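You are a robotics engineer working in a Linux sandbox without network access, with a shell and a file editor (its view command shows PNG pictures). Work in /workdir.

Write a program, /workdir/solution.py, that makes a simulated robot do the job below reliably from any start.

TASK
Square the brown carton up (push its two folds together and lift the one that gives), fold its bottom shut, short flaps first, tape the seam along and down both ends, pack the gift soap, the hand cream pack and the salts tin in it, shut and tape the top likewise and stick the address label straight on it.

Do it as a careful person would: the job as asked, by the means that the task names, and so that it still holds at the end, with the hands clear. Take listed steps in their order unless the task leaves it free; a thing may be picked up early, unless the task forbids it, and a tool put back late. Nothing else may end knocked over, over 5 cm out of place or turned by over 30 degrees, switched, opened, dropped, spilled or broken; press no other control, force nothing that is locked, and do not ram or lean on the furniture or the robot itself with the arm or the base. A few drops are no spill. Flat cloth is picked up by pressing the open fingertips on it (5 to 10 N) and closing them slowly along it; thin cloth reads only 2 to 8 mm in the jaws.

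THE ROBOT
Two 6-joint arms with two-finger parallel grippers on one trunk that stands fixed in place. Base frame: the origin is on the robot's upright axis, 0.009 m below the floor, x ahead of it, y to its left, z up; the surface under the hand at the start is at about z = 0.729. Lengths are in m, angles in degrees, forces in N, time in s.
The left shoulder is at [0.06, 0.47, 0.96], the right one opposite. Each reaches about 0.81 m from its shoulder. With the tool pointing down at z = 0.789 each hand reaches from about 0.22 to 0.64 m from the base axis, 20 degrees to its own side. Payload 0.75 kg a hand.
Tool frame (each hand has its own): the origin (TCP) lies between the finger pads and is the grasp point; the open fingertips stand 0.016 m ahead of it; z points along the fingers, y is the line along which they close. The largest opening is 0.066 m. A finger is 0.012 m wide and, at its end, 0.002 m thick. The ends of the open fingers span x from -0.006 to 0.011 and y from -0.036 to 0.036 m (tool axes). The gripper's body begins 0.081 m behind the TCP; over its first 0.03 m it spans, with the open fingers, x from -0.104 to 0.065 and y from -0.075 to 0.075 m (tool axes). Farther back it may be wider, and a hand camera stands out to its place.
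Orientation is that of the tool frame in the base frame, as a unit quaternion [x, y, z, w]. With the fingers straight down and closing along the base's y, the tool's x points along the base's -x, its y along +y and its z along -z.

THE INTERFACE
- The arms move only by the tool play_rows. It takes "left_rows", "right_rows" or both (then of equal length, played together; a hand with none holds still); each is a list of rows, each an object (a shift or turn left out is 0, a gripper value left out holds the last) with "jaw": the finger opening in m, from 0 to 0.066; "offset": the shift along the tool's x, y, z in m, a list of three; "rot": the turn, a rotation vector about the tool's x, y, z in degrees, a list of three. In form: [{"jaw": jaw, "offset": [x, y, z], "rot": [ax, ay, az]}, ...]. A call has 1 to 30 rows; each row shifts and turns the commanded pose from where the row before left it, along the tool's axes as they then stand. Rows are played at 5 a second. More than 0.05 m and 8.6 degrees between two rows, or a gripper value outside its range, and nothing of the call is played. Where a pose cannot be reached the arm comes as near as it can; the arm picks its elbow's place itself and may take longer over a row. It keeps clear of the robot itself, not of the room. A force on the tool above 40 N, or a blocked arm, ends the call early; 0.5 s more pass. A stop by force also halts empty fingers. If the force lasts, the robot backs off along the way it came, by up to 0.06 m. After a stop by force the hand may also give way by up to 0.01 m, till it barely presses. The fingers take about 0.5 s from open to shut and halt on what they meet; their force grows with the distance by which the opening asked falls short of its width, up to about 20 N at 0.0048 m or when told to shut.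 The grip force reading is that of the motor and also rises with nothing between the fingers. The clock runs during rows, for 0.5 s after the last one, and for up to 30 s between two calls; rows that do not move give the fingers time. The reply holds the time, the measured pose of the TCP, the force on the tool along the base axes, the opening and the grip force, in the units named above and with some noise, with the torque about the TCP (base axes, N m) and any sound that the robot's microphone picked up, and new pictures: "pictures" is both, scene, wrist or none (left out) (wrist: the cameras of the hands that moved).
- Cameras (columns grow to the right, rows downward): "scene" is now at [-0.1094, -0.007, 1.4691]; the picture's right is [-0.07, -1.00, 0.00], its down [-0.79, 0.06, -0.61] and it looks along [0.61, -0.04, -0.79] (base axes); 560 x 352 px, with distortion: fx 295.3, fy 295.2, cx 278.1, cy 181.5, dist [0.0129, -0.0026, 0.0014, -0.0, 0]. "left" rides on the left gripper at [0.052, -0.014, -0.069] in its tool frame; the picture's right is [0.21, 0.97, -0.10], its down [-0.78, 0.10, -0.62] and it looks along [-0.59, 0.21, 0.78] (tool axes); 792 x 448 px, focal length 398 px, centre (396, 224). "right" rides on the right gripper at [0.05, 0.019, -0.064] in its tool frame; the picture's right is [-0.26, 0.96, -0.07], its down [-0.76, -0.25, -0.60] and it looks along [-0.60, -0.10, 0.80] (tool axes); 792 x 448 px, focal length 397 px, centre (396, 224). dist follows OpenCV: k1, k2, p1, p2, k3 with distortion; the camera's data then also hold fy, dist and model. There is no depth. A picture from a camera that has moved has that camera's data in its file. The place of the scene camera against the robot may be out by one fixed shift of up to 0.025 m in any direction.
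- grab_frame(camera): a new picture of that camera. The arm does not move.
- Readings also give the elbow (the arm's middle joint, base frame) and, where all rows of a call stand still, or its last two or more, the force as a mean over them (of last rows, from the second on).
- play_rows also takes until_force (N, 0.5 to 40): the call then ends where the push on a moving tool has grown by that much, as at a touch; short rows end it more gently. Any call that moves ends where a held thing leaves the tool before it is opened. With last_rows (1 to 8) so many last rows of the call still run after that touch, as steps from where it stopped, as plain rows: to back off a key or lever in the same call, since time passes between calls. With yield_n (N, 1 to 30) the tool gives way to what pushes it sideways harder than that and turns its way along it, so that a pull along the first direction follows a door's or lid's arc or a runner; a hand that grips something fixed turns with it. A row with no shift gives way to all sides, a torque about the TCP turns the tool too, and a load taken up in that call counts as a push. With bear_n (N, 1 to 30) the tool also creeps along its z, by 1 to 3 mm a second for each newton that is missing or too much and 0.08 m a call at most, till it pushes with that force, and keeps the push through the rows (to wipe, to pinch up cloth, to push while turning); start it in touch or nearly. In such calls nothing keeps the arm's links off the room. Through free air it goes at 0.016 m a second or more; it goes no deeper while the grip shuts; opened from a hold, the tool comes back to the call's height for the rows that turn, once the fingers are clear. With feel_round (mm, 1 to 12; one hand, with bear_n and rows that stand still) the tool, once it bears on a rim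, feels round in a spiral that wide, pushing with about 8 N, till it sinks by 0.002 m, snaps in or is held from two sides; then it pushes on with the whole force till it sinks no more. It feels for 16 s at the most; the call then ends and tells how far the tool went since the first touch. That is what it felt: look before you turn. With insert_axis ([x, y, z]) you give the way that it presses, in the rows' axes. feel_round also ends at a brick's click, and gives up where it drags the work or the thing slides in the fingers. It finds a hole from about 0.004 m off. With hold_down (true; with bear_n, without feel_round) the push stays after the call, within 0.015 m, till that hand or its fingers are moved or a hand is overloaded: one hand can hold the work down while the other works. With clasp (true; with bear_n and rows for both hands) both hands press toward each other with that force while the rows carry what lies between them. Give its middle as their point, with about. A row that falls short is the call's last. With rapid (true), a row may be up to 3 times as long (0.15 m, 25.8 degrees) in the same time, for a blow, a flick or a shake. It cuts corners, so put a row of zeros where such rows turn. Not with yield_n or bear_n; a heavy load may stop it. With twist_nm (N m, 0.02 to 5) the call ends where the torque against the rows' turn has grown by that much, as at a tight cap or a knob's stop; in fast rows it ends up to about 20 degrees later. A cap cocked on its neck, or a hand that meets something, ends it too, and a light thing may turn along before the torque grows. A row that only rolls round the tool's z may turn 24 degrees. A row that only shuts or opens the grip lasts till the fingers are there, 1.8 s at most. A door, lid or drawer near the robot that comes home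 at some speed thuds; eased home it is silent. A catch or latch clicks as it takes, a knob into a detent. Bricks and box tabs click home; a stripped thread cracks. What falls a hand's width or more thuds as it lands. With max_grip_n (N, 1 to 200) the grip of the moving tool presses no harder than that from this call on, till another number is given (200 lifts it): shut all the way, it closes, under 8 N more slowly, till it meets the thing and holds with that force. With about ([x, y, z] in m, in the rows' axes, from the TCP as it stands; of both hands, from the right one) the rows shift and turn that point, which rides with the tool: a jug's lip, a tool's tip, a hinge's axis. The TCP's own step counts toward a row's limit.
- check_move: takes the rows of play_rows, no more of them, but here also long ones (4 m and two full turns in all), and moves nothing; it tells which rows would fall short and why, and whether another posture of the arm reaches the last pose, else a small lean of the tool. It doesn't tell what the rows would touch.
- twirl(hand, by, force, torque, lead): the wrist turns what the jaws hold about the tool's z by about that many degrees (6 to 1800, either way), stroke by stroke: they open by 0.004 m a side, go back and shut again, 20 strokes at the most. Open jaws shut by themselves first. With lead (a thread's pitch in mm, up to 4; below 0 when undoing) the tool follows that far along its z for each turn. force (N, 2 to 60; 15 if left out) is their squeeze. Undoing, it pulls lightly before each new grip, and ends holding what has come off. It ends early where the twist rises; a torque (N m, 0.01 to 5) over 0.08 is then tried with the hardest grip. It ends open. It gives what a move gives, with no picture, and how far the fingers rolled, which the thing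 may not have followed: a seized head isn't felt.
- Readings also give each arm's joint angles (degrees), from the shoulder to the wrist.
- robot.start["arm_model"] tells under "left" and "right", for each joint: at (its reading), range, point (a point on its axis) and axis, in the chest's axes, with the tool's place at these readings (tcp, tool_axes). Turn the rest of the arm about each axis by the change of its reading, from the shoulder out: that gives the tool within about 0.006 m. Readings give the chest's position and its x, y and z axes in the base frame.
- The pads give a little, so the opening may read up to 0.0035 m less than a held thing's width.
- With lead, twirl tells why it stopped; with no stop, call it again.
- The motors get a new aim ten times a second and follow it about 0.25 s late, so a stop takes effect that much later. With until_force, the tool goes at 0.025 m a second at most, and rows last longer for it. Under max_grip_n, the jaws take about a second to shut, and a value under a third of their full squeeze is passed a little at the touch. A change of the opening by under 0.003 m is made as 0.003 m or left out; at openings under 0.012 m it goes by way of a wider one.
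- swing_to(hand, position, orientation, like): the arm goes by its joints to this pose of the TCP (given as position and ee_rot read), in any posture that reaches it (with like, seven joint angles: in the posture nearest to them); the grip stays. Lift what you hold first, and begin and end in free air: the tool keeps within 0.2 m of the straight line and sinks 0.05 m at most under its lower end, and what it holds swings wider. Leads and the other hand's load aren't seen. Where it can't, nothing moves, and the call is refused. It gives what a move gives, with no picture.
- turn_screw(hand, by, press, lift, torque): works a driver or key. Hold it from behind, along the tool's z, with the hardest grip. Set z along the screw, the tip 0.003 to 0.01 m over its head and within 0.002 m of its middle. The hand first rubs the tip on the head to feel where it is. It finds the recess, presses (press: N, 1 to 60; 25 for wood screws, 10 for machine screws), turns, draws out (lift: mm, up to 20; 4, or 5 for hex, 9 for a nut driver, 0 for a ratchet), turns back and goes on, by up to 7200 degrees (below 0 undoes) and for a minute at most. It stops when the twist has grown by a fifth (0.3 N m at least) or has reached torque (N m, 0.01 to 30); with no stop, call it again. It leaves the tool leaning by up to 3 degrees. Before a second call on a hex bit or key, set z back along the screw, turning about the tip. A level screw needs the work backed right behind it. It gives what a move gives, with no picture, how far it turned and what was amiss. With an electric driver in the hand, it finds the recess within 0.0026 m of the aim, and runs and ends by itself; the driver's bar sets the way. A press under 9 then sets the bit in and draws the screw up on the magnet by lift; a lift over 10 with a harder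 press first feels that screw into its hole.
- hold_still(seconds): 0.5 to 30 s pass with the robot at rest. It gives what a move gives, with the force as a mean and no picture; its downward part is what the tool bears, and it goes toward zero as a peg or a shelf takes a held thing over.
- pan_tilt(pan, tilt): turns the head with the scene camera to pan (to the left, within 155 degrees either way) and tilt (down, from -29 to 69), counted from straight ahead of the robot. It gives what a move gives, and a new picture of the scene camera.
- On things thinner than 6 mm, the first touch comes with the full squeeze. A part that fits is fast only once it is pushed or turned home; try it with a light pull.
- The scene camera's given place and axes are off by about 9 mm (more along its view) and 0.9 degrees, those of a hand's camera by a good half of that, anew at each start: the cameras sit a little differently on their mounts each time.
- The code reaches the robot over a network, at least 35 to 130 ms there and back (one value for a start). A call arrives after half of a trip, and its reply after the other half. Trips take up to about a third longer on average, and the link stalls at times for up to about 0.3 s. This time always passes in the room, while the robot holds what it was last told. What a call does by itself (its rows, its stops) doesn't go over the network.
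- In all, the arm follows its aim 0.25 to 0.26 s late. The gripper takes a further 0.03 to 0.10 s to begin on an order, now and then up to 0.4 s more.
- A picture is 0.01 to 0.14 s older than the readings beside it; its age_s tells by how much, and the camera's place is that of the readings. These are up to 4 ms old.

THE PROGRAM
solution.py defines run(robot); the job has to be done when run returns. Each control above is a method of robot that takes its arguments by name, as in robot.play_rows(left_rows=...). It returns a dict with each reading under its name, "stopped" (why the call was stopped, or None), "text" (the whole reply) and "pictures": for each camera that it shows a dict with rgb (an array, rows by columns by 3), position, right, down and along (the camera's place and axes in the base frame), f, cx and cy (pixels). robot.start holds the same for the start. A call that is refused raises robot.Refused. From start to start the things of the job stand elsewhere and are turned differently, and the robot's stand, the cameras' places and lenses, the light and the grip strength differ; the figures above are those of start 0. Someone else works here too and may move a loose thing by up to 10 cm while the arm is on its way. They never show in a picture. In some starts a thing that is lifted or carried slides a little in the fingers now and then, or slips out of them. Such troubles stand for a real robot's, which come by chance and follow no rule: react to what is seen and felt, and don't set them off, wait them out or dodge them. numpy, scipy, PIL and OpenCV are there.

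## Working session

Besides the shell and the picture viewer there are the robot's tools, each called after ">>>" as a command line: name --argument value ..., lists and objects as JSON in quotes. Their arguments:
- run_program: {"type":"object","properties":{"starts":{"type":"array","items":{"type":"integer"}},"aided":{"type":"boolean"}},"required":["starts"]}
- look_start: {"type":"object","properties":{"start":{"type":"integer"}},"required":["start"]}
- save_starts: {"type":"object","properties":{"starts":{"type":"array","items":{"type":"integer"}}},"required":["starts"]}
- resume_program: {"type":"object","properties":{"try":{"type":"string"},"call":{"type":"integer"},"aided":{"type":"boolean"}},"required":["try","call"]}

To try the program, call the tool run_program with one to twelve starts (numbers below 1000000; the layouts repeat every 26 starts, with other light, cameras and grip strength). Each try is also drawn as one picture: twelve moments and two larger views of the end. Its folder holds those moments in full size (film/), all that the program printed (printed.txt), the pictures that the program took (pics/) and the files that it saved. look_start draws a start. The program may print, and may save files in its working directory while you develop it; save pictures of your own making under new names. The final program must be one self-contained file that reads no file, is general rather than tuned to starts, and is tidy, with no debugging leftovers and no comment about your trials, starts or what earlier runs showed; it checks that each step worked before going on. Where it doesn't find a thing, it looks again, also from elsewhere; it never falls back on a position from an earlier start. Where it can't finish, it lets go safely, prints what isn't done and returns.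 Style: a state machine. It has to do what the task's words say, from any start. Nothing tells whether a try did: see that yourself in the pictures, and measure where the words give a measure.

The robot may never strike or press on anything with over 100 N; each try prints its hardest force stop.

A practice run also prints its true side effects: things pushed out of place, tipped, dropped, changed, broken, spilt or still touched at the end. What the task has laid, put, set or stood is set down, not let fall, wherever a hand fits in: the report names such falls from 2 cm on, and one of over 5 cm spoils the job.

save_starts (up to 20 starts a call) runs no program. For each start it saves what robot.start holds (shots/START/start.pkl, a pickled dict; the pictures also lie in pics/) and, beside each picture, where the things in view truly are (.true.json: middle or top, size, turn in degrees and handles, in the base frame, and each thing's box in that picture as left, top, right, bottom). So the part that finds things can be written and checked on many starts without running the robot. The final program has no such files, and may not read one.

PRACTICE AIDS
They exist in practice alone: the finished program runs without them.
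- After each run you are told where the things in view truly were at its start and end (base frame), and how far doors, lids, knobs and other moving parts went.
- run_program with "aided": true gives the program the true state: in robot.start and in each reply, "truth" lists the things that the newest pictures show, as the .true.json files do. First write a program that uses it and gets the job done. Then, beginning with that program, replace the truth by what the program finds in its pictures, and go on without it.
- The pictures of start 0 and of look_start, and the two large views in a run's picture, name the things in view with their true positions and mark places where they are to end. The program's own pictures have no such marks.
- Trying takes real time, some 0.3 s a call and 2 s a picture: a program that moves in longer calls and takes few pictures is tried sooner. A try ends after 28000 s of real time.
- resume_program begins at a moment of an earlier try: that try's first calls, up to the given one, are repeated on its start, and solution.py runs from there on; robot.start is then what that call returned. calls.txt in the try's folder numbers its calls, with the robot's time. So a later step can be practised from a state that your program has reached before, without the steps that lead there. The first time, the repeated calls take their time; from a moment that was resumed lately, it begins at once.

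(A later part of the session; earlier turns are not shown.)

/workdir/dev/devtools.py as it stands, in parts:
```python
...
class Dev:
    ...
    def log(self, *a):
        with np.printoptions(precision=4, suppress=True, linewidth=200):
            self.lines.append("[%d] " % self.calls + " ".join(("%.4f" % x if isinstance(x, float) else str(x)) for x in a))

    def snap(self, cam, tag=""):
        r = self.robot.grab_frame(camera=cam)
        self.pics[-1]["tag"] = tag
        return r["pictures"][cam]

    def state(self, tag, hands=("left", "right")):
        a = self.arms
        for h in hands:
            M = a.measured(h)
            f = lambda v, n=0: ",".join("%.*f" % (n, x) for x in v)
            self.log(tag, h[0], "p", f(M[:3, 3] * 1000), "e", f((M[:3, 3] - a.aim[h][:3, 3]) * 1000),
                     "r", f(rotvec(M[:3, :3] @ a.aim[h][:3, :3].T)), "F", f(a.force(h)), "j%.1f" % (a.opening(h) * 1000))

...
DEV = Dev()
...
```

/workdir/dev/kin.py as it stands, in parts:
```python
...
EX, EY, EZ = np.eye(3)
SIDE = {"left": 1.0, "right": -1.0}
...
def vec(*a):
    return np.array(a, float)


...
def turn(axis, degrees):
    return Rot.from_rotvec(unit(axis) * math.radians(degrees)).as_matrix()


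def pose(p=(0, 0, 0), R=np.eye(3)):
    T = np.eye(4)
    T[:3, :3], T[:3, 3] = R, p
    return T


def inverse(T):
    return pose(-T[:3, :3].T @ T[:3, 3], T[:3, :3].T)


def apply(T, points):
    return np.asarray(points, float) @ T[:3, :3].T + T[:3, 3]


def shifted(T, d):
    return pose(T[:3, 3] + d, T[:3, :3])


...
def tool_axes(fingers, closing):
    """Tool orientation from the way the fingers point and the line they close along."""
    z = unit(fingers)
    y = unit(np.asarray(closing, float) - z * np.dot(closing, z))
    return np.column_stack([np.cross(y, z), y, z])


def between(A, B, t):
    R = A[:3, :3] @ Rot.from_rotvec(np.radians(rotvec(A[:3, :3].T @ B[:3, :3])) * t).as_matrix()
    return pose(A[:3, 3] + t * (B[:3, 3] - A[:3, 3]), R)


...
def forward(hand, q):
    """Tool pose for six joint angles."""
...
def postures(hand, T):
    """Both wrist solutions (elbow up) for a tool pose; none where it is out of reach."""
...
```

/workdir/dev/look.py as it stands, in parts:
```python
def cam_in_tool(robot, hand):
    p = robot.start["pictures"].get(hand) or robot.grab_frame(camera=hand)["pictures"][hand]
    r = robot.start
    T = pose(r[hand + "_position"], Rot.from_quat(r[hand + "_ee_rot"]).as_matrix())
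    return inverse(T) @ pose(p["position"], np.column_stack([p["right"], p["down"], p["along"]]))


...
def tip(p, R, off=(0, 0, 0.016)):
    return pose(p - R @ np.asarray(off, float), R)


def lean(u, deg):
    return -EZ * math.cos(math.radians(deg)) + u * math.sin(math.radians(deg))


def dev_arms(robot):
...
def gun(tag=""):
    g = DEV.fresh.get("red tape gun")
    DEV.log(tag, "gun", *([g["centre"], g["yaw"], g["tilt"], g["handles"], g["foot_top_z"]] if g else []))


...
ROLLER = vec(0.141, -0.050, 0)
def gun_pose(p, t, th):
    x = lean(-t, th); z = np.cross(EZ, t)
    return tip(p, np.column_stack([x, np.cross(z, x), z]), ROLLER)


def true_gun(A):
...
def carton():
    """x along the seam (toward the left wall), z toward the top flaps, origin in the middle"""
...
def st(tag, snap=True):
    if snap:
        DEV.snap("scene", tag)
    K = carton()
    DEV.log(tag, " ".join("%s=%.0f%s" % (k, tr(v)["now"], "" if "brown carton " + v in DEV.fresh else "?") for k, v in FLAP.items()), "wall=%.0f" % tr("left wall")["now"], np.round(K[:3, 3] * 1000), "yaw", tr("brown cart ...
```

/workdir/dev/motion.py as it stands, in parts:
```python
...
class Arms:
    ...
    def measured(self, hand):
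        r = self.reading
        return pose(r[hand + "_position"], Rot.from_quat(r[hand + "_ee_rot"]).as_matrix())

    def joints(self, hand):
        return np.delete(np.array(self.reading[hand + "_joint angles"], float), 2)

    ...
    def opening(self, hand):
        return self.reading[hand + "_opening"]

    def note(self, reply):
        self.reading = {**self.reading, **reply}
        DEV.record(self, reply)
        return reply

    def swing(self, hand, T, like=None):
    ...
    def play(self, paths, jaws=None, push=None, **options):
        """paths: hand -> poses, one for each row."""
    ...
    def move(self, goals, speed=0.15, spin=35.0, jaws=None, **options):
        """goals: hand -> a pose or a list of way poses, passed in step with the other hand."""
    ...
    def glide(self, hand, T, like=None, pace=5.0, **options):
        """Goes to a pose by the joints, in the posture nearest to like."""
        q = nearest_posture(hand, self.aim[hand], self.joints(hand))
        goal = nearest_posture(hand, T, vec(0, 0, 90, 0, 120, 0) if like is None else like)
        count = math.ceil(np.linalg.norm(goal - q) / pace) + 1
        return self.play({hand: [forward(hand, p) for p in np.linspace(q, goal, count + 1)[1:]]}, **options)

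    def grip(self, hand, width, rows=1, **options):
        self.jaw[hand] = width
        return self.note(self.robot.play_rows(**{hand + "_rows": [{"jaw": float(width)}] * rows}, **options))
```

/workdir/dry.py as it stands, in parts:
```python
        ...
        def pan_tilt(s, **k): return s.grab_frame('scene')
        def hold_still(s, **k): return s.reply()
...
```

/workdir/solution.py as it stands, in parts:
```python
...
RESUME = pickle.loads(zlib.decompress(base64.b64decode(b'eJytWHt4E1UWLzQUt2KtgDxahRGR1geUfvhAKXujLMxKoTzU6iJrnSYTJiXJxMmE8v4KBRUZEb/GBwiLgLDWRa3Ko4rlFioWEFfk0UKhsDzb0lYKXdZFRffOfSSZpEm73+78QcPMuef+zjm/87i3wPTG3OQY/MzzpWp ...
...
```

View /workdir/tmp/a.png

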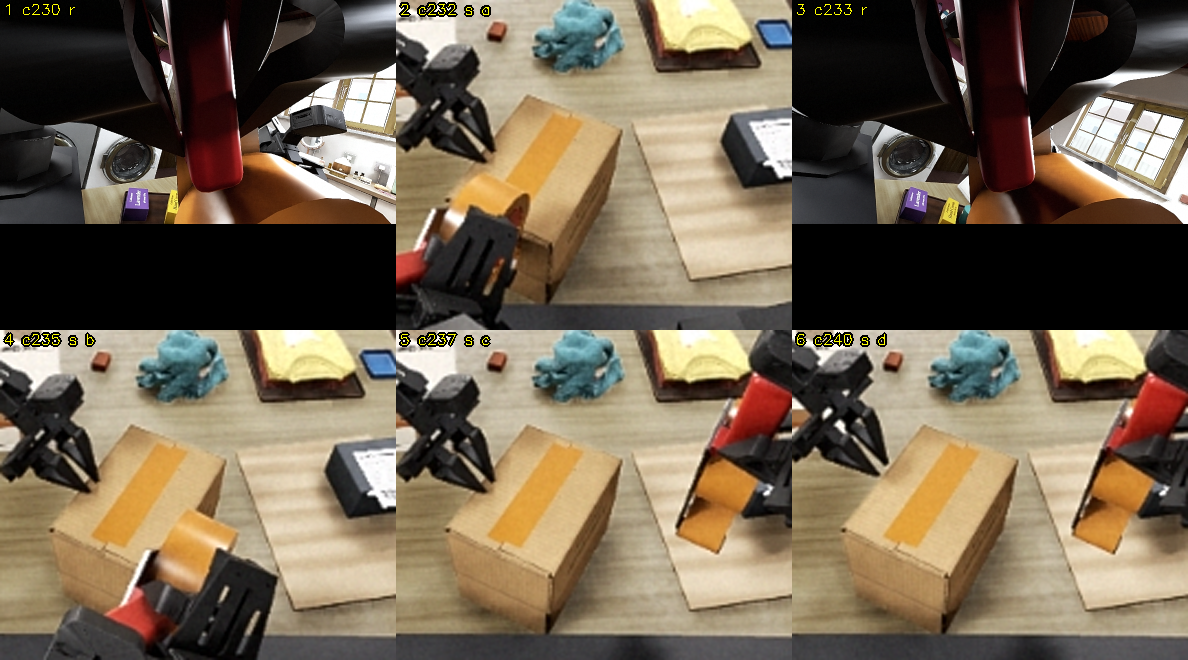

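```bash
cd /workdir && cat > dev/x.py <<'EOF'


def experiment(robot):
    global GRASP
    A = dev_arms(robot)
    c, u, t, GRASP = RESUME["mark"]
    at = lambda s, h, th: gun_pose(c + s * t + h * EZ - 0.005 * u, t, th) @ GRASP
    B = np.array([t, u, EZ])
    def go(s, h, th, ft, fz, speed=0.02):
        T = at(s, h, th); n = max(4, int(np.linalg.norm((T - A.aim["right"])[:3, 3]) / speed * 5))
        A.play({"right": [between(A.aim["right"] @ inverse(GRASP) @ pose(ROLLER), T @ inverse(GRASP) @ pose(ROLLER), (k + 1) / n) @ pose(-ROLLER) @ GRASP for k in range(n)]}, push={"right": np.r_[(3.5 + fz) * EZ + ft * t, np.cross(apply(T @ inverse(GRASP), ROLLER) - T[:3, 3], fz * EZ + ft * t)]})
        G = true_gun(A)
        DEV.log("%.0f,%.0f,%d f%d,%d" % (s * 1e3, h * 1e3, th, ft, fz), "true", None if G is None else np.round(B @ (apply(G, ROLLER) - c) * 1000), "read", np.round(B @ (apply(A.measured("right") @ inverse(GRASP), ROLLER) - c) * 1000), "j%.1f" % (A.opening("right") * 1e3), "box", np.round(B @ (carton()[:3, 3] - c) * 1000)[:2])
    go(-0.124, -0.045, 8, 0, 0)
    for f in (2, 4, 6, 8):
        go(-0.124, -0.045, 8, f, 0)
    for h in (-0.035, -0.025, -0.015, -0.005):
        go(-0.124, h, 8, 7, 1)
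    go(-0.121, 0.006, 8, 5, 1); go(-0.113, 0.0123, 8, 4, -2); go(-0.105, 0.0123, 8, 3, -7); st("top")
    go(-0.03, 0.0123, 5, 1, -7, 0.04)
    A.move({"left": shifted(A.aim["left"], 0.04 * EZ)}, speed=0.05, push={"left": 0 * EZ})
    A.move({"left": [shifted(A.aim["left"], 0.075 * u - 0.04 * t)]}, speed=0.08)
    A.move({"left": shifted(A.aim["left"], -0.04 * EZ)}, speed=0.04, push={"left": -14 * EZ}); st("aside")
    go(0.07, 0.0123, 57, 1, -7, 0.05); go(0.105, 0.0123, 57, 0, -7); go(0.12, 0.008, 57, -4, -5); go(0.124, -0.008, 57, -4, -2); st("edge")
    for f in (6, 8):
        go(0.124, -0.008, 57, -f, -1)
    for h in (-0.02, -0.03, -0.04, -0.05, -0.06):
        go(0.124, h, 57, -7, -1)
    st("down")
    for th in (47, 40, 33, 26):
        go(0.124, -0.06, th, -6, -1, 0.04)
    go(0.15, -0.06, 30, 0, 0)
    A.move({"right": [at(0.15, -0.02, 40), shifted(at(0.14, 0.03, 40), -0.14 * u)]}, speed=0.06); st("b")
EOF
./mk.py -r 41 194 x | tail -3
```

```text
dry: 0 jumps
```

>>> resume_program --try "runs/041_start19" --call 194 --aided true

```text
start 19: the program ran to its end; ended at 363 s after 38 calls; force stops 0; side effects: parcel gun is still touched; parcel front bottom is still touched; picture: runs/043_start19/film.png
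truly, at the start (base frame, m): brown carton middle [0.35, 0.069, 0.729], turned -87.0 degrees; gift soap middle [0.319, 0.418, 0.749], turned 69.0 degrees; brown carton inside top [0.306, 0.066, 0.806], turned -87.0 degrees; hand cream pack middle [0.413, 0.371, 0.75], turned 53.0 degrees; salts tin middle [0.483, 0.356, 0.754], turned -176.0 degrees; address label middle [0.461, -0.417, 0.811], turned -81.0 degrees; brown carton back wall middle [0.359, -0.081, 0.738], turned to 178.0 degrees (shut 90.0, open 0.0); order tray middle [0.399, 0.384, 0.733], turned -110.0 degrees; brown carton left wall middle [0.348, 0.104, 0.736], turned to 2.0 degrees (shut 90.0, open 0.0); brown carton back bottom flap middle [0.27, -0.086, 0.738], turned to 0.0 degrees (shut 90.0, open 0.0); brown carton back top flap middle [0.448, -0.075, 0.738], turned to 0.0 degrees (shut 90.0, open 0.0); brown carton front bottom flap middle [0.261, 0.064, 0.729], turned to 0.0 degrees (shut 90.0, open 0.0); brown carton front top flap middle [0.439, 0.074, 0.729], turned to 0.0 degrees (shut 90.0, open 0.0); brown carton left bottom flap middle [0.263, 0.099, 0.736], turned to 0.0 degrees (shut 90.0, open 0.0); brown carton left top flap middle [0.433, 0.109, 0.736], turned to 0.0 degrees (shut 90.0, open 0.0); red tape gun middle [0.431, -0.274, 0.764], turned 9.0 degrees
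truly, at the end (base frame, m): gift soap middle [0.321, 0.418, 0.749], turned 69.0 degrees; brown carton inside top [0.346, -0.011, 0.898], turned 151.0 degrees; hand cream pack middle [0.416, 0.371, 0.75], turned 54.0 degrees; salts tin middle [0.485, 0.356, 0.754], turned -176.0 degrees; address label middle [0.461, -0.417, 0.811], turned -81.0 degrees; brown carton front bottom flap middle [0.365, 0.023, 0.904], turned to 90.3 degrees (shut 90.0, open 0.0); red tape gun middle [0.101, -0.051, 1.078], turned -38.0 degrees; brown carton right bottom flap middle [0.285, 0.024, 0.901], turned to 90.1 degrees (shut 90.0, open 0.0); brown carton back bottom flap middle [0.333, -0.048, 0.904], turned to 90.3 degrees (shut 90.0, open 0.0); brown carton right wall middle [0.251, 0.041, 0.854], turned to 92.2 degrees (shut 90.0, open 0.0); brown carton back wall middle [0.314, -0.081, 0.854], turned to 87.8 degrees (shut 90.0, open 0.0); brown carton right top flap middle [0.251, 0.041, 0.769], turned to 0.0 degrees (shut 90.0, open 0.0); order tray middle [0.402, 0.384, 0.733], turned -110.0 degrees; carton leaflet middle [0.671, 0.348, 0.86], turned -86.0 degrees
truly, parts that move: brown carton back wall turns from 90 (shut) to 0 (open) degrees: 178 at the start, 87.8 to 178 on the way, 87.8 at the end; brown carton left wall turns from 90 (shut) to 0 (open) degrees: 2 at the start, 2 to 2 on the way, 2 at the end; brown carton back bottom flap turns from 90 (shut) to 0 (open) degrees: 0 at the start, 0 to 90.4 on the way, 90.3 at the end; brown carton back top flap turns from 90 (shut) to 0 (open) degrees: 0 at the start, 0 to 7.6 on the way, 3 at the end; brown carton front bottom flap turns from 90 (shut) to 0 (open) degrees: 0 at the start, 0 to 90.4 on the way,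 90.3 at the end; brown carton front top flap turns from 90 (shut) to 0 (open) degrees: 0 at the start, 0 to 0 on the way, 0 at the end; brown carton left bottom flap turns from 90 (shut) to 0 (open) degrees: 0 at the start, 0 to 90.1 on the way, 90.1 at the end; brown carton left top flap turns from 90 (shut) to 0 (open) degrees: 0 at the start, 0 to 0 on the way, 0 at the end
```

```bash
cd /workdir && ./lg | sed 's/near=90?* far=90?* //;s/.0000//;s/  */ /g'; ./show.py l -c 3 -s 0.5 --crop 220,110,400,260
```

```text
[195] -124,-45,8 f0,0 true [-125. -1. -49.] read [-125. -4. -50.] j21.8 box [0. 0.]
[196] -124,-45,8 f2,0 true [-125. -2. -50.] read [-124. -4. -50.] j21.8 box [0. 0.]
[197] -124,-45,8 f4,0 true [-126. -2. -49.] read [-122. -4. -49.] j21.8 box [ 0. -0.]
[198] NOTE heard rip
[198] -124,-45,8 f6,0 true [-125. -1. -50.] read [-115. -4. -50.] j22.4 box [ 0. -0.]
[199] -124,-45,8 f8,0 true [-126. 2. -52.] read [-102. -1. -50.] j23.4 box [ 0. -0.]
[200] -124,-35,8 f7,1 true [-125. 2. -42.] read [-101. -1. -40.] j23.4 box [ 0. -1.]
[201] NOTE heard rip
[201] -124,-25,8 f7,1 true [-126. 1. -33.] read [-101. -1. -31.] j23.4 box [ 0. -1.]
[202] -124,-15,8 f7,1 true [-124. 2. -21.] read [-101. -1. -20.] j23.4 box [ 0. -1.]
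[203] NOTE heard rip
[203] -124,-5,8 f7,1 true [-124. 1. -13.] read [-101. -2. -11.] j23.4 box [ 0. -1.]
[204] -121,6,8 f5,1 true [-121. 1. 1.] read [-99. 0. 3.] j23.4 box [ 0. -1.]
[205] -113,12,8 f4,-2 true [-120. 1. 4.] read [-96. -1. 6.] j23.4 box [ 0. -1.]
[206] NOTE heard rip
[206] -105,12,8 f3,-7 true [-124. -6. -1.] read [-100. -9. -0.] j23.4 box [ 0. -1.]
[207] top L=90 R=90 wall=92 [348. -16. 853.] yaw 152 tilt 90
[208] NOTE heard rip
[208] -30,12,5 f1,-7 true [-18. -4. 12.] read [-20. -3. 12.] j22.1 box [ 1. -2.]
[212] aside L=90 R=90 wall=92 [348. -15. 854.] yaw 152 tilt 90
[213] NOTE heard rip, rip, rip
[213] 70,12,57 f1,-7 true [88. -7. 13.] read [79. -9. 3.] j21.8 box [1. 2.]
[214] NOTE heard rip
[214] 105,12,57 f0,-7 true [129. -9. -2.] read [118. -11. -11.] j21.8 box [1. 2.]
[215] 120,8,57 f-4,-5 true [124. -9. 4.] read [113. -9. -4.] j21.8 box [1. 2.]
[216] 124,-8,57 f-4,-2 true [124. -2. 3.] read [113. -4. -5.] j21.8 box [1. 2.]
[217] edge L=90 R=90 wall=92 [349. -14. 854.] yaw 152 tilt 90
[218] 124,-8,57 f-6,-1 true [123. -0. 4.] read [112. -2. -4.] j21.8 box [1. 2.]
[219] 124,-8,57 f-8,-1 true [113. 1. 11.] read [102. -0. 4.] j21.8 box [1. 2.]
[220] NOTE heard rip
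[220] 124,-20,57 f-7,-1 true [94. 3. 12.] read [83. 0. 4.] j21.8 box [1. 2.]
[221] 124,-30,57 f-7,-1 true [92. 2. 13.] read [82. 1. 1.] j21.8 box [1. 2.]
[222] 124,-40,57 f-7,-1 true [88. 1. 11.] read [81. 2. -6.] j22.4 box [1. 2.]
[223] 124,-50,57 f-7,-1 true [82. 1. 11.] read [ 80. 2. -14.] j23.4 box [1. 2.]
[224] 124,-60,57 f-7,-1 true [80. 4. 12.] read [ 81. 6. -18.] j23.9 box [1. 2.]
[225] down L=90 R=90 wall=92 [349. -14. 854.] yaw 152 tilt 90
[226] NOTE heard rip
[226] 124,-60,47 f-6,-1 true [69. 5. 12.] read [ 79. 6. -23.] j25.0 box [1. 2.]
[227] NOTE heard rip
[227] 124,-60,40 f-6,-1 true [58. 5. 13.] read [ 75. 8. -21.] j25.2 box [1. 2.]
[228] 124,-60,33 f-6,-1 true [50. 7. 13.] read [ 72. 11. -19.] j25.5 box [1. 2.]
[229] NOTE heard rip
[229] 124,-60,26 f-6,-1 true [41. 8. 12.] read [ 68. 13. -17.] j25.7 box [1. 2.]
[230] 150,-60,30 f0,0 true [85. 2. 10.] read [117. 7. -26.] j27.8 box [1. 1.]
[231] NOTE heard snap
[232] b L=90 R=90 wall=92 [348. -14. 854.] yaw 152 tilt 90
```

View /workdir/tmp/a.png

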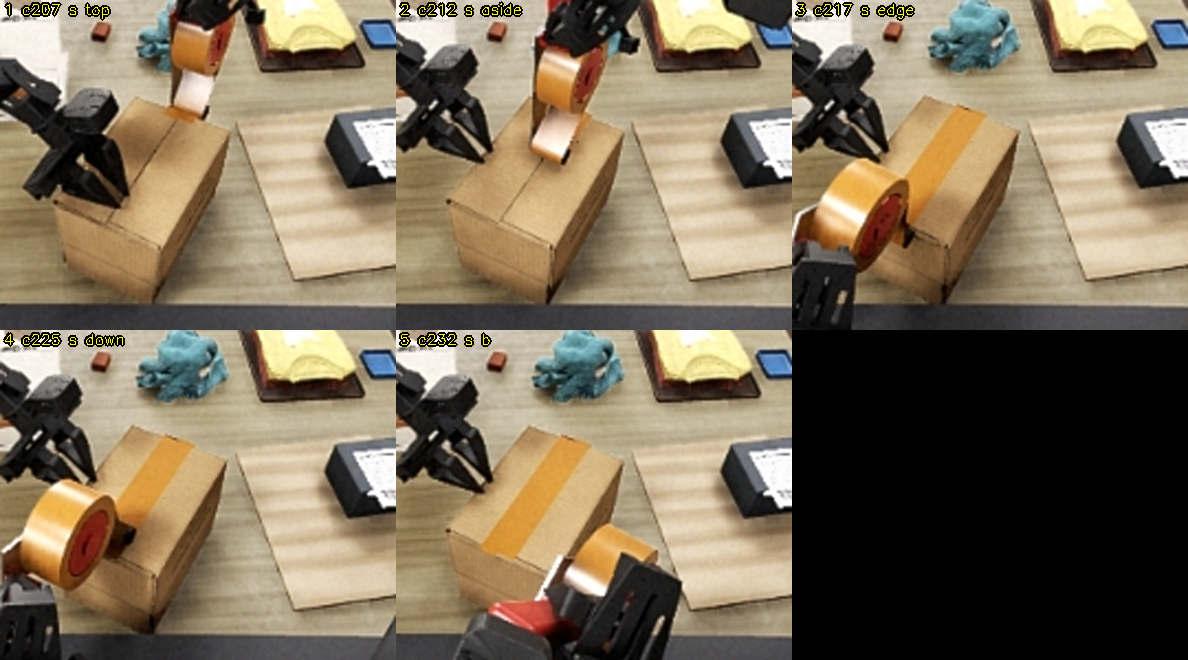

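```bash
cd /workdir
cp dev/x.py dev/x_stroke.py; python3 - <<'EOF'
s=open('dev/x.py').read()
a=s.index("    go(-0.124, -0.045, 8, 0, 0)"); b=s.index("    for f in (6, 8):\n        go(0.124")
s=s[:a]+'''    st("begin")
    go(0.122, -0.024, 57, 0, -1)
    for f in (3, 5, 7, 9):
        go(0.118, -0.024, 57, -f, -1)
    for h in (-0.035, -0.045, -0.055, -0.065):
        go(0.118, h, 57, -8, -1)
    st("down")
    for th in (47, 40, 33, 26):
        go(0.118, -0.065, th, -6, -1, 0.04)
    go(0.15, -0.06, 30, 0, 0)
    A.move({"right": [at(0.15, -0.02, 40)]}, speed=0.06)
    A.move({"right": [shifted(at(0.14, 0.03, 40), -0.14 * u)]}, speed=0.06); st("b")
'''
open('dev/x.py','w').write(s)
EOF
./mk.py -r 43 217 x | tail -3
```

```text
dry: 0 jumps
```

>>> resume_program --try "runs/043_start19" --call 217 --aided true

```text
start 19: the program ran to its end; ended at 366 s after 19 calls; force stops 0; side effects: parcel gun is still touched; parcel front bottom is still touched; picture: runs/044_start19/film.png
truly, at the start (base frame, m): brown carton middle [0.35, 0.069, 0.729], turned -87.0 degrees; gift soap middle [0.319, 0.418, 0.749], turned 69.0 degrees; brown carton inside top [0.306, 0.066, 0.806], turned -87.0 degrees; hand cream pack middle [0.413, 0.371, 0.75], turned 53.0 degrees; salts tin middle [0.483, 0.356, 0.754], turned -176.0 degrees; address label middle [0.461, -0.417, 0.811], turned -81.0 degrees; brown carton back wall middle [0.359, -0.081, 0.738], turned to 178.0 degrees (shut 90.0, open 0.0); order tray middle [0.399, 0.384, 0.733], turned -110.0 degrees; brown carton left wall middle [0.348, 0.104, 0.736], turned to 2.0 degrees (shut 90.0, open 0.0); brown carton back bottom flap middle [0.27, -0.086, 0.738], turned to 0.0 degrees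 (shut 90.0, open 0.0); brown carton back top flap middle [0.448, -0.075, 0.738], turned to 0.0 degrees (shut 90.0, open 0.0); brown carton front bottom flap middle [0.261, 0.064, 0.729], turned to 0.0 degrees (shut 90.0, open 0.0); brown carton front top flap middle [0.439, 0.074, 0.729], turned to 0.0 degrees (shut 90.0, open 0.0); brown carton left bottom flap middle [0.263, 0.099, 0.736], turned to 0.0 degrees (shut 90.0, open 0.0); brown carton left top flap middle [0.433, 0.109, 0.736], turned to 0.0 degrees (shut 90.0, open 0.0); red tape gun middle [0.431, -0.274, 0.764], turned 9.0 degrees
truly, at the end (base frame, m): gift soap middle [0.321, 0.418, 0.749], turned 69.0 degrees; brown carton inside top [0.347, -0.01, 0.898], turned 151.0 degrees; hand cream pack middle [0.416, 0.371, 0.75], turned 54.0 degrees; salts tin middle [0.485, 0.356, 0.754], turned -176.0 degrees; address label middle [0.461, -0.417, 0.811], turned -81.0 degrees; brown carton front bottom flap middle [0.366, 0.024, 0.904], turned to 90.3 degrees (shut 90.0, open 0.0); red tape gun middle [0.105, -0.043, 1.078], turned -27.0 degrees; brown carton right bottom flap middle [0.286, 0.026, 0.901], turned to 90.0 degrees (shut 90.0, open 0.0); brown carton back bottom flap middle [0.334, -0.046, 0.904], turned to 90.3 degrees (shut 90.0, open 0.0); brown carton right wall middle [0.252, 0.043, 0.854], turned to 92.2 degrees (shut 90.0, open 0.0); brown carton back wall middle [0.316, -0.08, 0.854], turned to 87.8 degrees (shut 90.0, open 0.0); brown carton right top flap middle [0.252, 0.043, 0.769], turned to 0.0 degrees (shut 90.0, open 0.0); order tray middle [0.402, 0.384, 0.733], turned -110.0 degrees; carton leaflet middle [0.671, 0.348, 0.86], turned -86.0 degrees
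truly, parts that move: brown carton back wall turns from 90 (shut) to 0 (open) degrees: 178 at the start, 87.8 to 178 on the way, 87.8 at the end; brown carton left wall turns from 90 (shut) to 0 (open) degrees: 2 at the start, 2 to 2 on the way, 2 at the end; brown carton back bottom flap turns from 90 (shut) to 0 (open) degrees: 0 at the start, 0 to 90.4 on the way, 90.3 at the end; brown carton back top flap turns from 90 (shut) to 0 (open) degrees: 0 at the start, 0 to 7.6 on the way, 1.5 at the end; brown carton front bottom flap turns from 90 (shut) to 0 (open) degrees: 0 at the start, 0 to 90.4 on the way, 90.3 at the end; brown carton front top flap turns from 90 (shut) to 0 (open) degrees: 0 at the start, 0 to 0 on the way, 0 at the end; brown carton left bottom flap turns from 90 (shut) to 0 (open) degrees: 0 at the start, 0 to 0 on the way, 0 at the end; brown carton left top flap turns from 90 (shut) to 0 (open) degrees: 0 at the start, 0 to 0 on the way, 0 at the end
```

```bash
cd /workdir && ./lg | sed 's/near=90?* far=90?* //;s/.0000//;s/  */ /g'; ./show.py l 2 3 -c 3 -s 0.6 --crop 220,110,400,260
```

```text
[218] begin L=90 R=90 wall=92 [349. -14. 854.] yaw 152 tilt 90
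[219] 122,-24,57 f0,-1 true [134. -1. -18.] read [122. -2. -25.] j21.8 box [1. 2.]
[220] 118,-24,57 f-3,-1 true [129. 0. -22.] read [116. -3. -29.] j21.8 box [1. 2.]
[221] 118,-24,57 f-5,-1 true [127. -2. -24.] read [114. -3. -29.] j22.1 box [1. 2.]
[222] NOTE heard rip
[222] 118,-24,57 f-7,-1 true [128. -0. -28.] read [108. -4. -28.] j22.6 box [1. 2.]
[223] 118,-24,57 f-9,-1 true [130. -2. -34.] read [102. -3. -26.] j23.4 box [1. 2.]
[224] 118,-35,57 f-8,-1 true [127. -1. -35.] read [102. -4. -28.] j23.4 box [1. 2.]
[225] NOTE heard rip
[225] 118,-45,57 f-8,-1 true [127. -1. -44.] read [101. -2. -37.] j23.4 box [1. 2.]
[226] 118,-55,57 f-8,-1 true [128. -0. -55.] read [101. -2. -48.] j23.4 box [1. 2.]
[227] 118,-65,57 f-8,-1 true [128. -0. -64.] read [101. -2. -57.] j23.4 box [1. 2.]
[228] down L=90 R=90 wall=92 [349. -14. 854.] yaw 152 tilt 90
[229] NOTE heard snap
[229] 118,-65,47 f-6,-1 true [129. -1. -69.] read [100. -2. -63.] j23.4 box [1. 2.]
[230] 118,-65,40 f-6,-1 true [135. 0. -65.] read [106. -2. -61.] j23.4 box [1. 2.]
[231] 118,-65,33 f-6,-1 true [140. 2. -60.] read [112. 0. -58.] j23.4 box [1. 2.]
[232] 118,-65,26 f-6,-1 true [147. 1. -56.] read [118. 3. -56.] j23.4 box [0. 3.]
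[233] 150,-60,30 f0,0 true [178. -4. -56.] read [150. -4. -57.] j23.4 box [0. 3.]
[236] b L=90 R=90 wall=92 [349. -14. 854.] yaw 152 tilt 90
```

View /workdir/tmp/a.png

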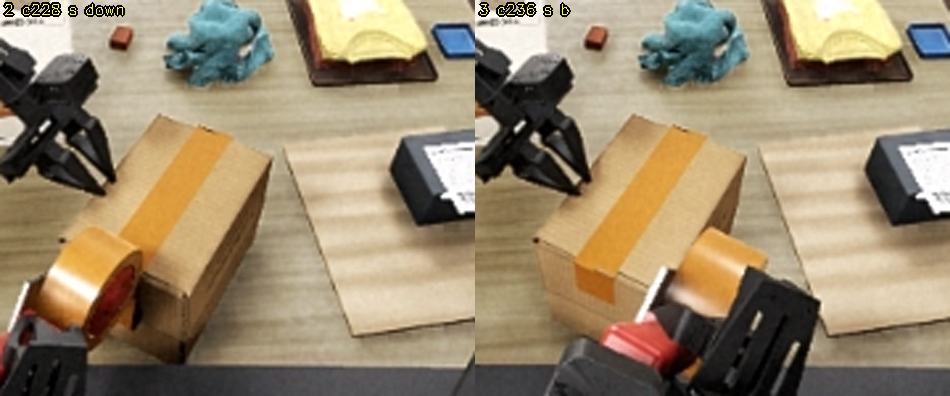

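```bash
cd /workdir
cat > dev/x.py <<'EOF'


def experiment(robot):
    global GRASP
    A = dev_arms(robot)
    c, u, t, GRASP = RESUME["mark"]
    A.move({"left": shifted(A.aim["left"], 0.06 * EZ + 0.05 * u)}, speed=0.06, push={"left": 0 * EZ})
    A.move({"right": gun_pose(vec(0.45, -0.2, 0.95), t, 15) @ GRASP}, speed=0.1)
    T = pose([0.431, -0.274, 0.764], turn(EZ, 9)) @ pose((-0.036, -0.018, -0.006), tool_axes(lean(EX, 38), -EY))
    A.glide("right", shifted(T, 0.15 * EZ))
    A.move({"right": shifted(T, 0.04 * EZ)}, speed=0.06)
    A.move({"right": T}, speed=0.03, push={"right": 0 * EZ}); A.grip("right", 0.066, 2)
    A.move({"right": shifted(T, 0.15 * EZ)}, speed=0.06); st("back"); gun()
    K = carton(); c = K[:3, 3] - 0.015 * EZ
    def hold(h, gap, z, dip, roll):
        n = SIDE[h] * u
        R = turn(np.cross(-n, -EZ), dip) @ turn(u, roll) @ tool_axes(-n, SIDE[h] * t)
        return tip(c + z * EZ + n * (0.079 + gap + 0.007 * math.sin(math.radians(dip))), R)
    for h in SIDE:
        for r in (0, 90, 180, 270):
            DEV.log(h, r, hold(h, 0, 0.06, 0, r)[:3, 0], np.round(postures(h, hold(h, 0, 0.06, 0, r))[0]))
        DEV.log(np.round(postures(h, hold(h, 0, 0, 30, 0))[0]), np.round(postures(h, hold(h, 0, -0.045, 45, 180))[0]))
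EOF
./mk.py -r 44 236 x | tail -3; tail -10 tmp/log.txt
```

```text
dry: 0 jumps
[244] left 0 [0. 0. 1.] [28. 50. 84. 89. 91. 46.]
[244] left 90 [ 0.8779 -0.4789 -0.    ] [ 28.  50.  84.  89.  91. 136.]
[244] left 180 [-0.  0. -1.] [  28.   50.   84.   89.   91. -134.]
[244] left 270 [-0.8779  0.4789  0.    ] [ 28.  50.  84.  89.  91. -44.]
[244] [31. 44. 85. 67. 70. 56.] [  34.   44.   84.   54.   60. -116.]
[244] right 0 [0. 0. 1.] [ 53.  29. 142. 172.  80.   1.]
[244] right 90 [ 0.8779 -0.4789 -0.    ] [ 53.  29. 142. 172.  80.  91.]
[244] right 180 [-0.  0. -1.] [  53.   29.  142.  172.   80. -179.]
[244] right 270 [-0.8779  0.4789  0.    ] [ 53.  29. 142. 172.  80. -89.]
[244] [ 54.  19. 138. 169.  37.   5.] [  55.   22.  131.  165.   19. -171.]
```

```bash
cd /workdir && python3 - <<'EOF'
s=open('dev/x.py').read()
a=s.index("    for h in SIDE:\n        for r in")
s=s[:a]+'''    DEV.marks = {DEV.calls: (c, u, t)}
    both = lambda gap, z, dl, dr, roll, d=0: {"left": shifted(hold("left", gap, z, dl, roll), d * EX), "right": shifted(hold("right", gap, z, dr, 180), d * EX)}
    A.glide("left", both(0.04, 0.1, 30, 30, 0)["left"])
    A.glide("right", both(0.04, 0.1, 30, 30, 0)["right"], like=vec(50, 0, 140, 0, -30, 0))
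    A.move(both(0.02, 0, 25, 30, 0), speed=0.08, jaws={"left": 0.066, "right": 0.0}); st("beside")
    A.move(both(-0.002, 0, 25, 30, 0), speed=0.03)
    A.play({h: [A.aim[h]] * 6 for h in SIDE}, push={h: -SIDE[h] * 11 * u for h in SIDE}); st("clasp"); DEV.state("")
    A.move(both(-0.002, 0.075, 0, 30, 0, 0.03), speed=0.05); st("lift"); DEV.state("")
    for r in (-45, -90, -135, -180):
        A.move(both(-0.002, 0.075, 0, 30, r, 0.03), spin=30); st("roll%d" % r)
    DEV.state("")
    A.move(both(-0.002, 0.0, 40, 40, -180, 0.03), speed=0.05); st("low")
    A.move(both(-0.002, -0.047, 45, 45, -180, 0.03), speed=0.03); st("down"); DEV.state("")
    A.play({h: [A.aim[h]] * 5 for h in SIDE}, push={h: 0 * u for h in SIDE})
    A.move(both(0.02, -0.03, 45, 45, -180, 0.03), speed=0.03); st("free")
'''
open('dev/x.py','w').write(s)
EOF
./mk.py -r 44 236 x | tail -3
```

```text
dry: 0 jumps
```

>>> resume_program --try "runs/044_start19" --call 236 --aided true

```text
start 19: the program ran to its end; ended at 428 s after 33 calls; force stops 0; side effects: parcel back top is still touched; picture: runs/045_start19/film.png
truly, at the start (base frame, m): brown carton middle [0.35, 0.069, 0.729], turned -87.0 degrees; gift soap middle [0.319, 0.418, 0.749], turned 69.0 degrees; brown carton inside top [0.306, 0.066, 0.806], turned -87.0 degrees; hand cream pack middle [0.413, 0.371, 0.75], turned 53.0 degrees; salts tin middle [0.483, 0.356, 0.754], turned -176.0 degrees; address label middle [0.461, -0.417, 0.811], turned -81.0 degrees; brown carton back wall middle [0.359, -0.081, 0.738], turned to 178.0 degrees (shut 90.0, open 0.0); order tray middle [0.399, 0.384, 0.733], turned -110.0 degrees; brown carton left wall middle [0.348, 0.104, 0.736], turned to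 2.0 degrees (shut 90.0, open 0.0); brown carton back bottom flap middle [0.27, -0.086, 0.738], turned to 0.0 degrees (shut 90.0, open 0.0); brown carton back top flap middle [0.448, -0.075, 0.738], turned to 0.0 degrees (shut 90.0, open 0.0); brown carton front bottom flap middle [0.261, 0.064, 0.729], turned to 0.0 degrees (shut 90.0, open 0.0); brown carton front top flap middle [0.439, 0.074, 0.729], turned to 0.0 degrees (shut 90.0, open 0.0); brown carton left bottom flap middle [0.263, 0.099, 0.736], turned to 0.0 degrees (shut 90.0, open 0.0); brown carton left top flap middle [0.433, 0.109, 0.736], turned to 0.0 degrees (shut 90.0, open 0.0); red tape gun middle [0.431, -0.274, 0.764], turned 9.0 degrees
truly, at the end (base frame, m): brown carton middle [0.369, -0.035, 0.78], turned -22.0 degrees; gift soap middle [0.321, 0.418, 0.749], turned 69.0 degrees; hand cream pack middle [0.416, 0.371, 0.75], turned 54.0 degrees; salts tin middle [0.485, 0.356, 0.754], turned -176.0 degrees; address label middle [0.461, -0.417, 0.811], turned -81.0 degrees; brown carton back top flap middle [0.32, -0.141, 0.82], turned to 105.8 degrees (shut 90.0, open 0.0); brown carton back wall middle [0.306, -0.175, 0.78], turned to 87.8 degrees (shut 90.0, open 0.0); brown carton left top flap middle [0.234, -0.063, 0.865], turned to -0.1 degrees (shut 90.0, open 0.0); brown carton front top flap middle [0.369, -0.036, 0.869], turned to 1.4 degrees (shut 90.0, open 0.0); brown carton left wall middle [0.234, -0.063, 0.78], turned to 92.2 degrees (shut 90.0, open 0.0); brown carton left bottom flap middle [0.269, -0.079, 0.733], turned to 89.9 degrees (shut 90.0, open 0.0); brown carton back bottom flap middle [0.321, -0.14, 0.729], turned to 90.2 degrees (shut 90.0, open 0.0);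 brown carton front bottom flap middle [0.355, -0.07, 0.729], turned to 90.3 degrees (shut 90.0, open 0.0); brown carton right bottom flap middle [0.407, -0.131, 0.733], turned to 89.9 degrees (shut 90.0, open 0.0); brown carton right top flap middle [0.442, -0.147, 0.865], turned to 0.1 degrees (shut 90.0, open 0.0); brown carton right wall middle [0.442, -0.147, 0.78], turned to 92.2 degrees (shut 90.0, open 0.0)
truly, parts that move: brown carton back wall turns from 90 (shut) to 0 (open) degrees: 178 at the start, 87.8 to 178 on the way, 87.8 at the end; brown carton left wall turns from 90 (shut) to 0 (open) degrees: 2 at the start, 2 to 92.2 on the way, 92.2 at the end; brown carton back bottom flap turns from 90 (shut) to 0 (open) degrees: 0 at the start, 0 to 90.3 on the way, 90.2 at the end; brown carton back top flap turns from 90 (shut) to 0 (open) degrees: 0 at the start, 0 to 114.4 on the way, 105.8 at the end; brown carton front bottom flap turns from 90 (shut) to 0 (open) degrees: 0 at the start, 0 to 90.3 on the way, 90.3 at the end; brown carton front top flap turns from 90 (shut) to 0 (open) degrees: 0 at the start, 0 to 5.7 on the way, 1.4 at the end; brown carton left bottom flap turns from 90 (shut) to 0 (open) degrees: 0 at the start, 0 to 90 on the way, 89.9 at the end; brown carton left top flap turns from 90 (shut) to 0 (open) degrees: 0 at the start, -0.1 to 0 on the way, -0.1 at the end
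```

```bash
cd /workdir && ./lg | sed 's/near=90?* far=90?* //;s/.0000//;s/  */ /g'; ./show.py l -c 4 -s 0.42 --crop 170,90,450,260
```

```text
[244] back L=90 R=90 wall=92 [351. -10. 854.] yaw 151 tilt 90
[244] gun [0.43, -0.259, 0.764] 13 0 [[0.343, -0.297, 0.764]] [0.735, 0.793]
[249] beside L=90 R=90 wall=92 [351. -10. 854.] yaw 151 tilt 90
[252] clasp L=90 R=90 wall=92 [351. -9. 854.] yaw 153 tilt 90
[252] l p 400,74,847 e 4,2,2 r -0,-1,1 F 7,11,2 j65.5
[252] r p 305,-94,844 e 0,-1,-3 r -0,0,-1 F -11,-20,5 j0.0
[254] lift L=90 R=90 wall=92 [374. -4. 901.] yaw 153 tilt 92
[254] l p 427,76,915 e 2,5,1 r -0,-0,0 F -6,17,5 j65.5
[254] r p 336,-94,918 e 1,-0,-4 r -0,0,-0 F -7,-12,-11 j0.0
[256] roll-45 L=90 R=90 wall=92 [382. -10. 899.] yaw 153 tilt 89
[258] roll-90 L=90 R=90 wall=92 [388. -13. 900.] yaw 119 tilt 90
[260] roll-135 L=90 R=90 wall=92 [397. -16. 908.] yaw -26 tilt 93
[262] roll-180 L=90 R=90 wall=92 [397. -16. 922.] yaw -26 tilt 91
[262] l p 430,76,915 e 5,5,1 r -0,0,1 F 11,8,-0 j65.5
[262] r p 337,-93,920 e 2,0,-2 r -0,0,-0 F -5,-12,-8 j0.0
[264] low L=90 R=90 wall=92 [384. -20. 780.] yaw -28 tilt 90
[266] down L=90 R=90 wall=92 [354. -74. 780.] yaw -25 tilt 90
[266] l p 392,35,814 e -33,-36,11 r -2,1,-4 F 0,0,4 j65.5
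[266] r p 340,-78,818 e 5,14,15 r 3,-1,1 F -6,-8,6 j0.0
[269] free L=90 R=90 wall=92 [ 338. -105. 780.] yaw -22 tilt 90
```

View /workdir/tmp/a.png

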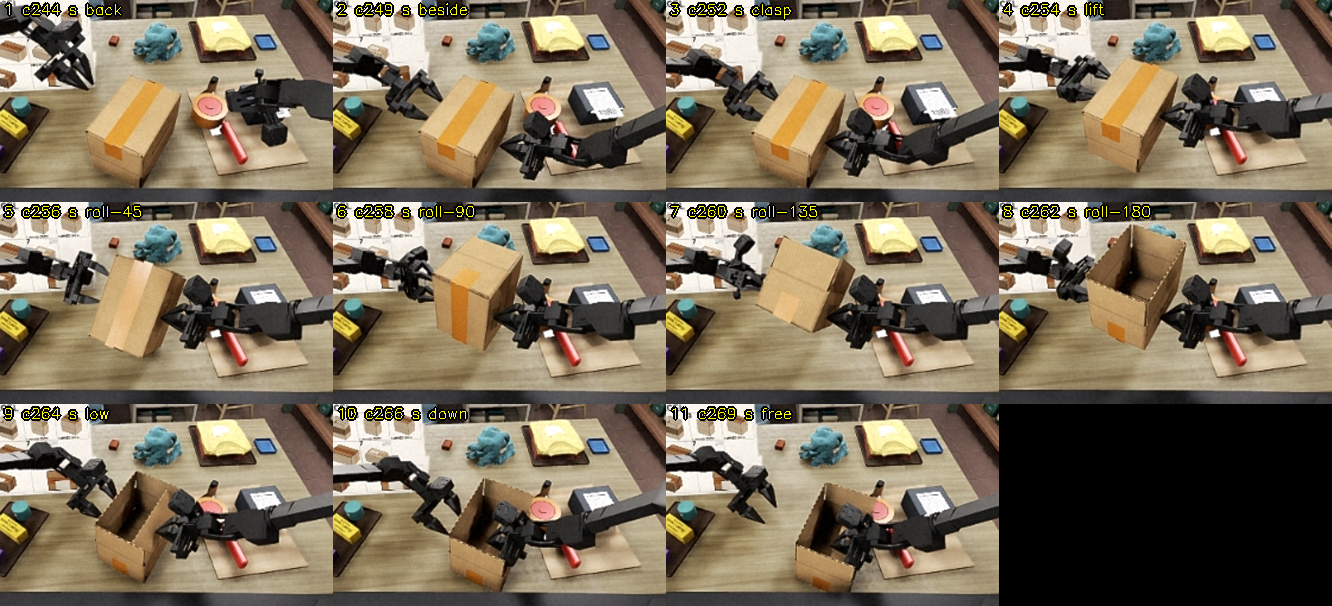

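```bash
cd /workdir && cp dev/x.py dev/x_flip.py
cat > dev/x.py <<'EOF'


def experiment(robot):
    A = dev_arms(robot)
    C = {h: cam_in_tool(robot, h) for h in SIDE}
    park = {h: pose((0.3, 0.55 * SIDE[h], 1.05), tool_axes(-EZ, EY)) for h in SIDE}
    for h in SIDE:
        A.swing(h, park[h])
    A.note(robot.pan_tilt(pan=0, tilt=50))
    rng = np.random.default_rng(1)
    for h in SIDE:
        qs = []
        while len(qs) < 30:
            q = rng.uniform([10, -10, 50, -90, -40, -170], [80, 45, 140, 90, 110, 170])
            T = forward(h, q); V = T @ C[h]
            if not (0.92 < T[2, 3] < 1.05 and 0.25 < T[0, 3] < 0.5 and T[1, 3] * SIDE[h] > -0.1) or V[2, 2] > -0.6 or T[2, 2] > -0.4 or abs(q[4]) < 12:
                continue
            hit = V[:3, 3] + V[:3, 2] * (0.72 - V[2, 3]) / V[2, 2]
            if 0.35 < hit[0] < 0.65 and abs(hit[1]) < 0.35:
                qs.append(q)
        q = A.joints(h)
        while qs:
            k = int(np.argmin([np.abs(p - q).max() for p in qs])); q = qs.pop(k)
            try:
                A.swing(h, forward(h, q), like=q)
            except robot.Refused:
                continue
            A.note(robot.hold_still(seconds=0.5))
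            DEV.snap(h)
        A.swing(h, park[h])
EOF
./mk.py x; python3 -c "import cv2,scipy; print(cv2.__version__, scipy.__version__, hasattr(cv2,'SIFT_create'))"
```

```text
4.12.0 1.16.1 True
```

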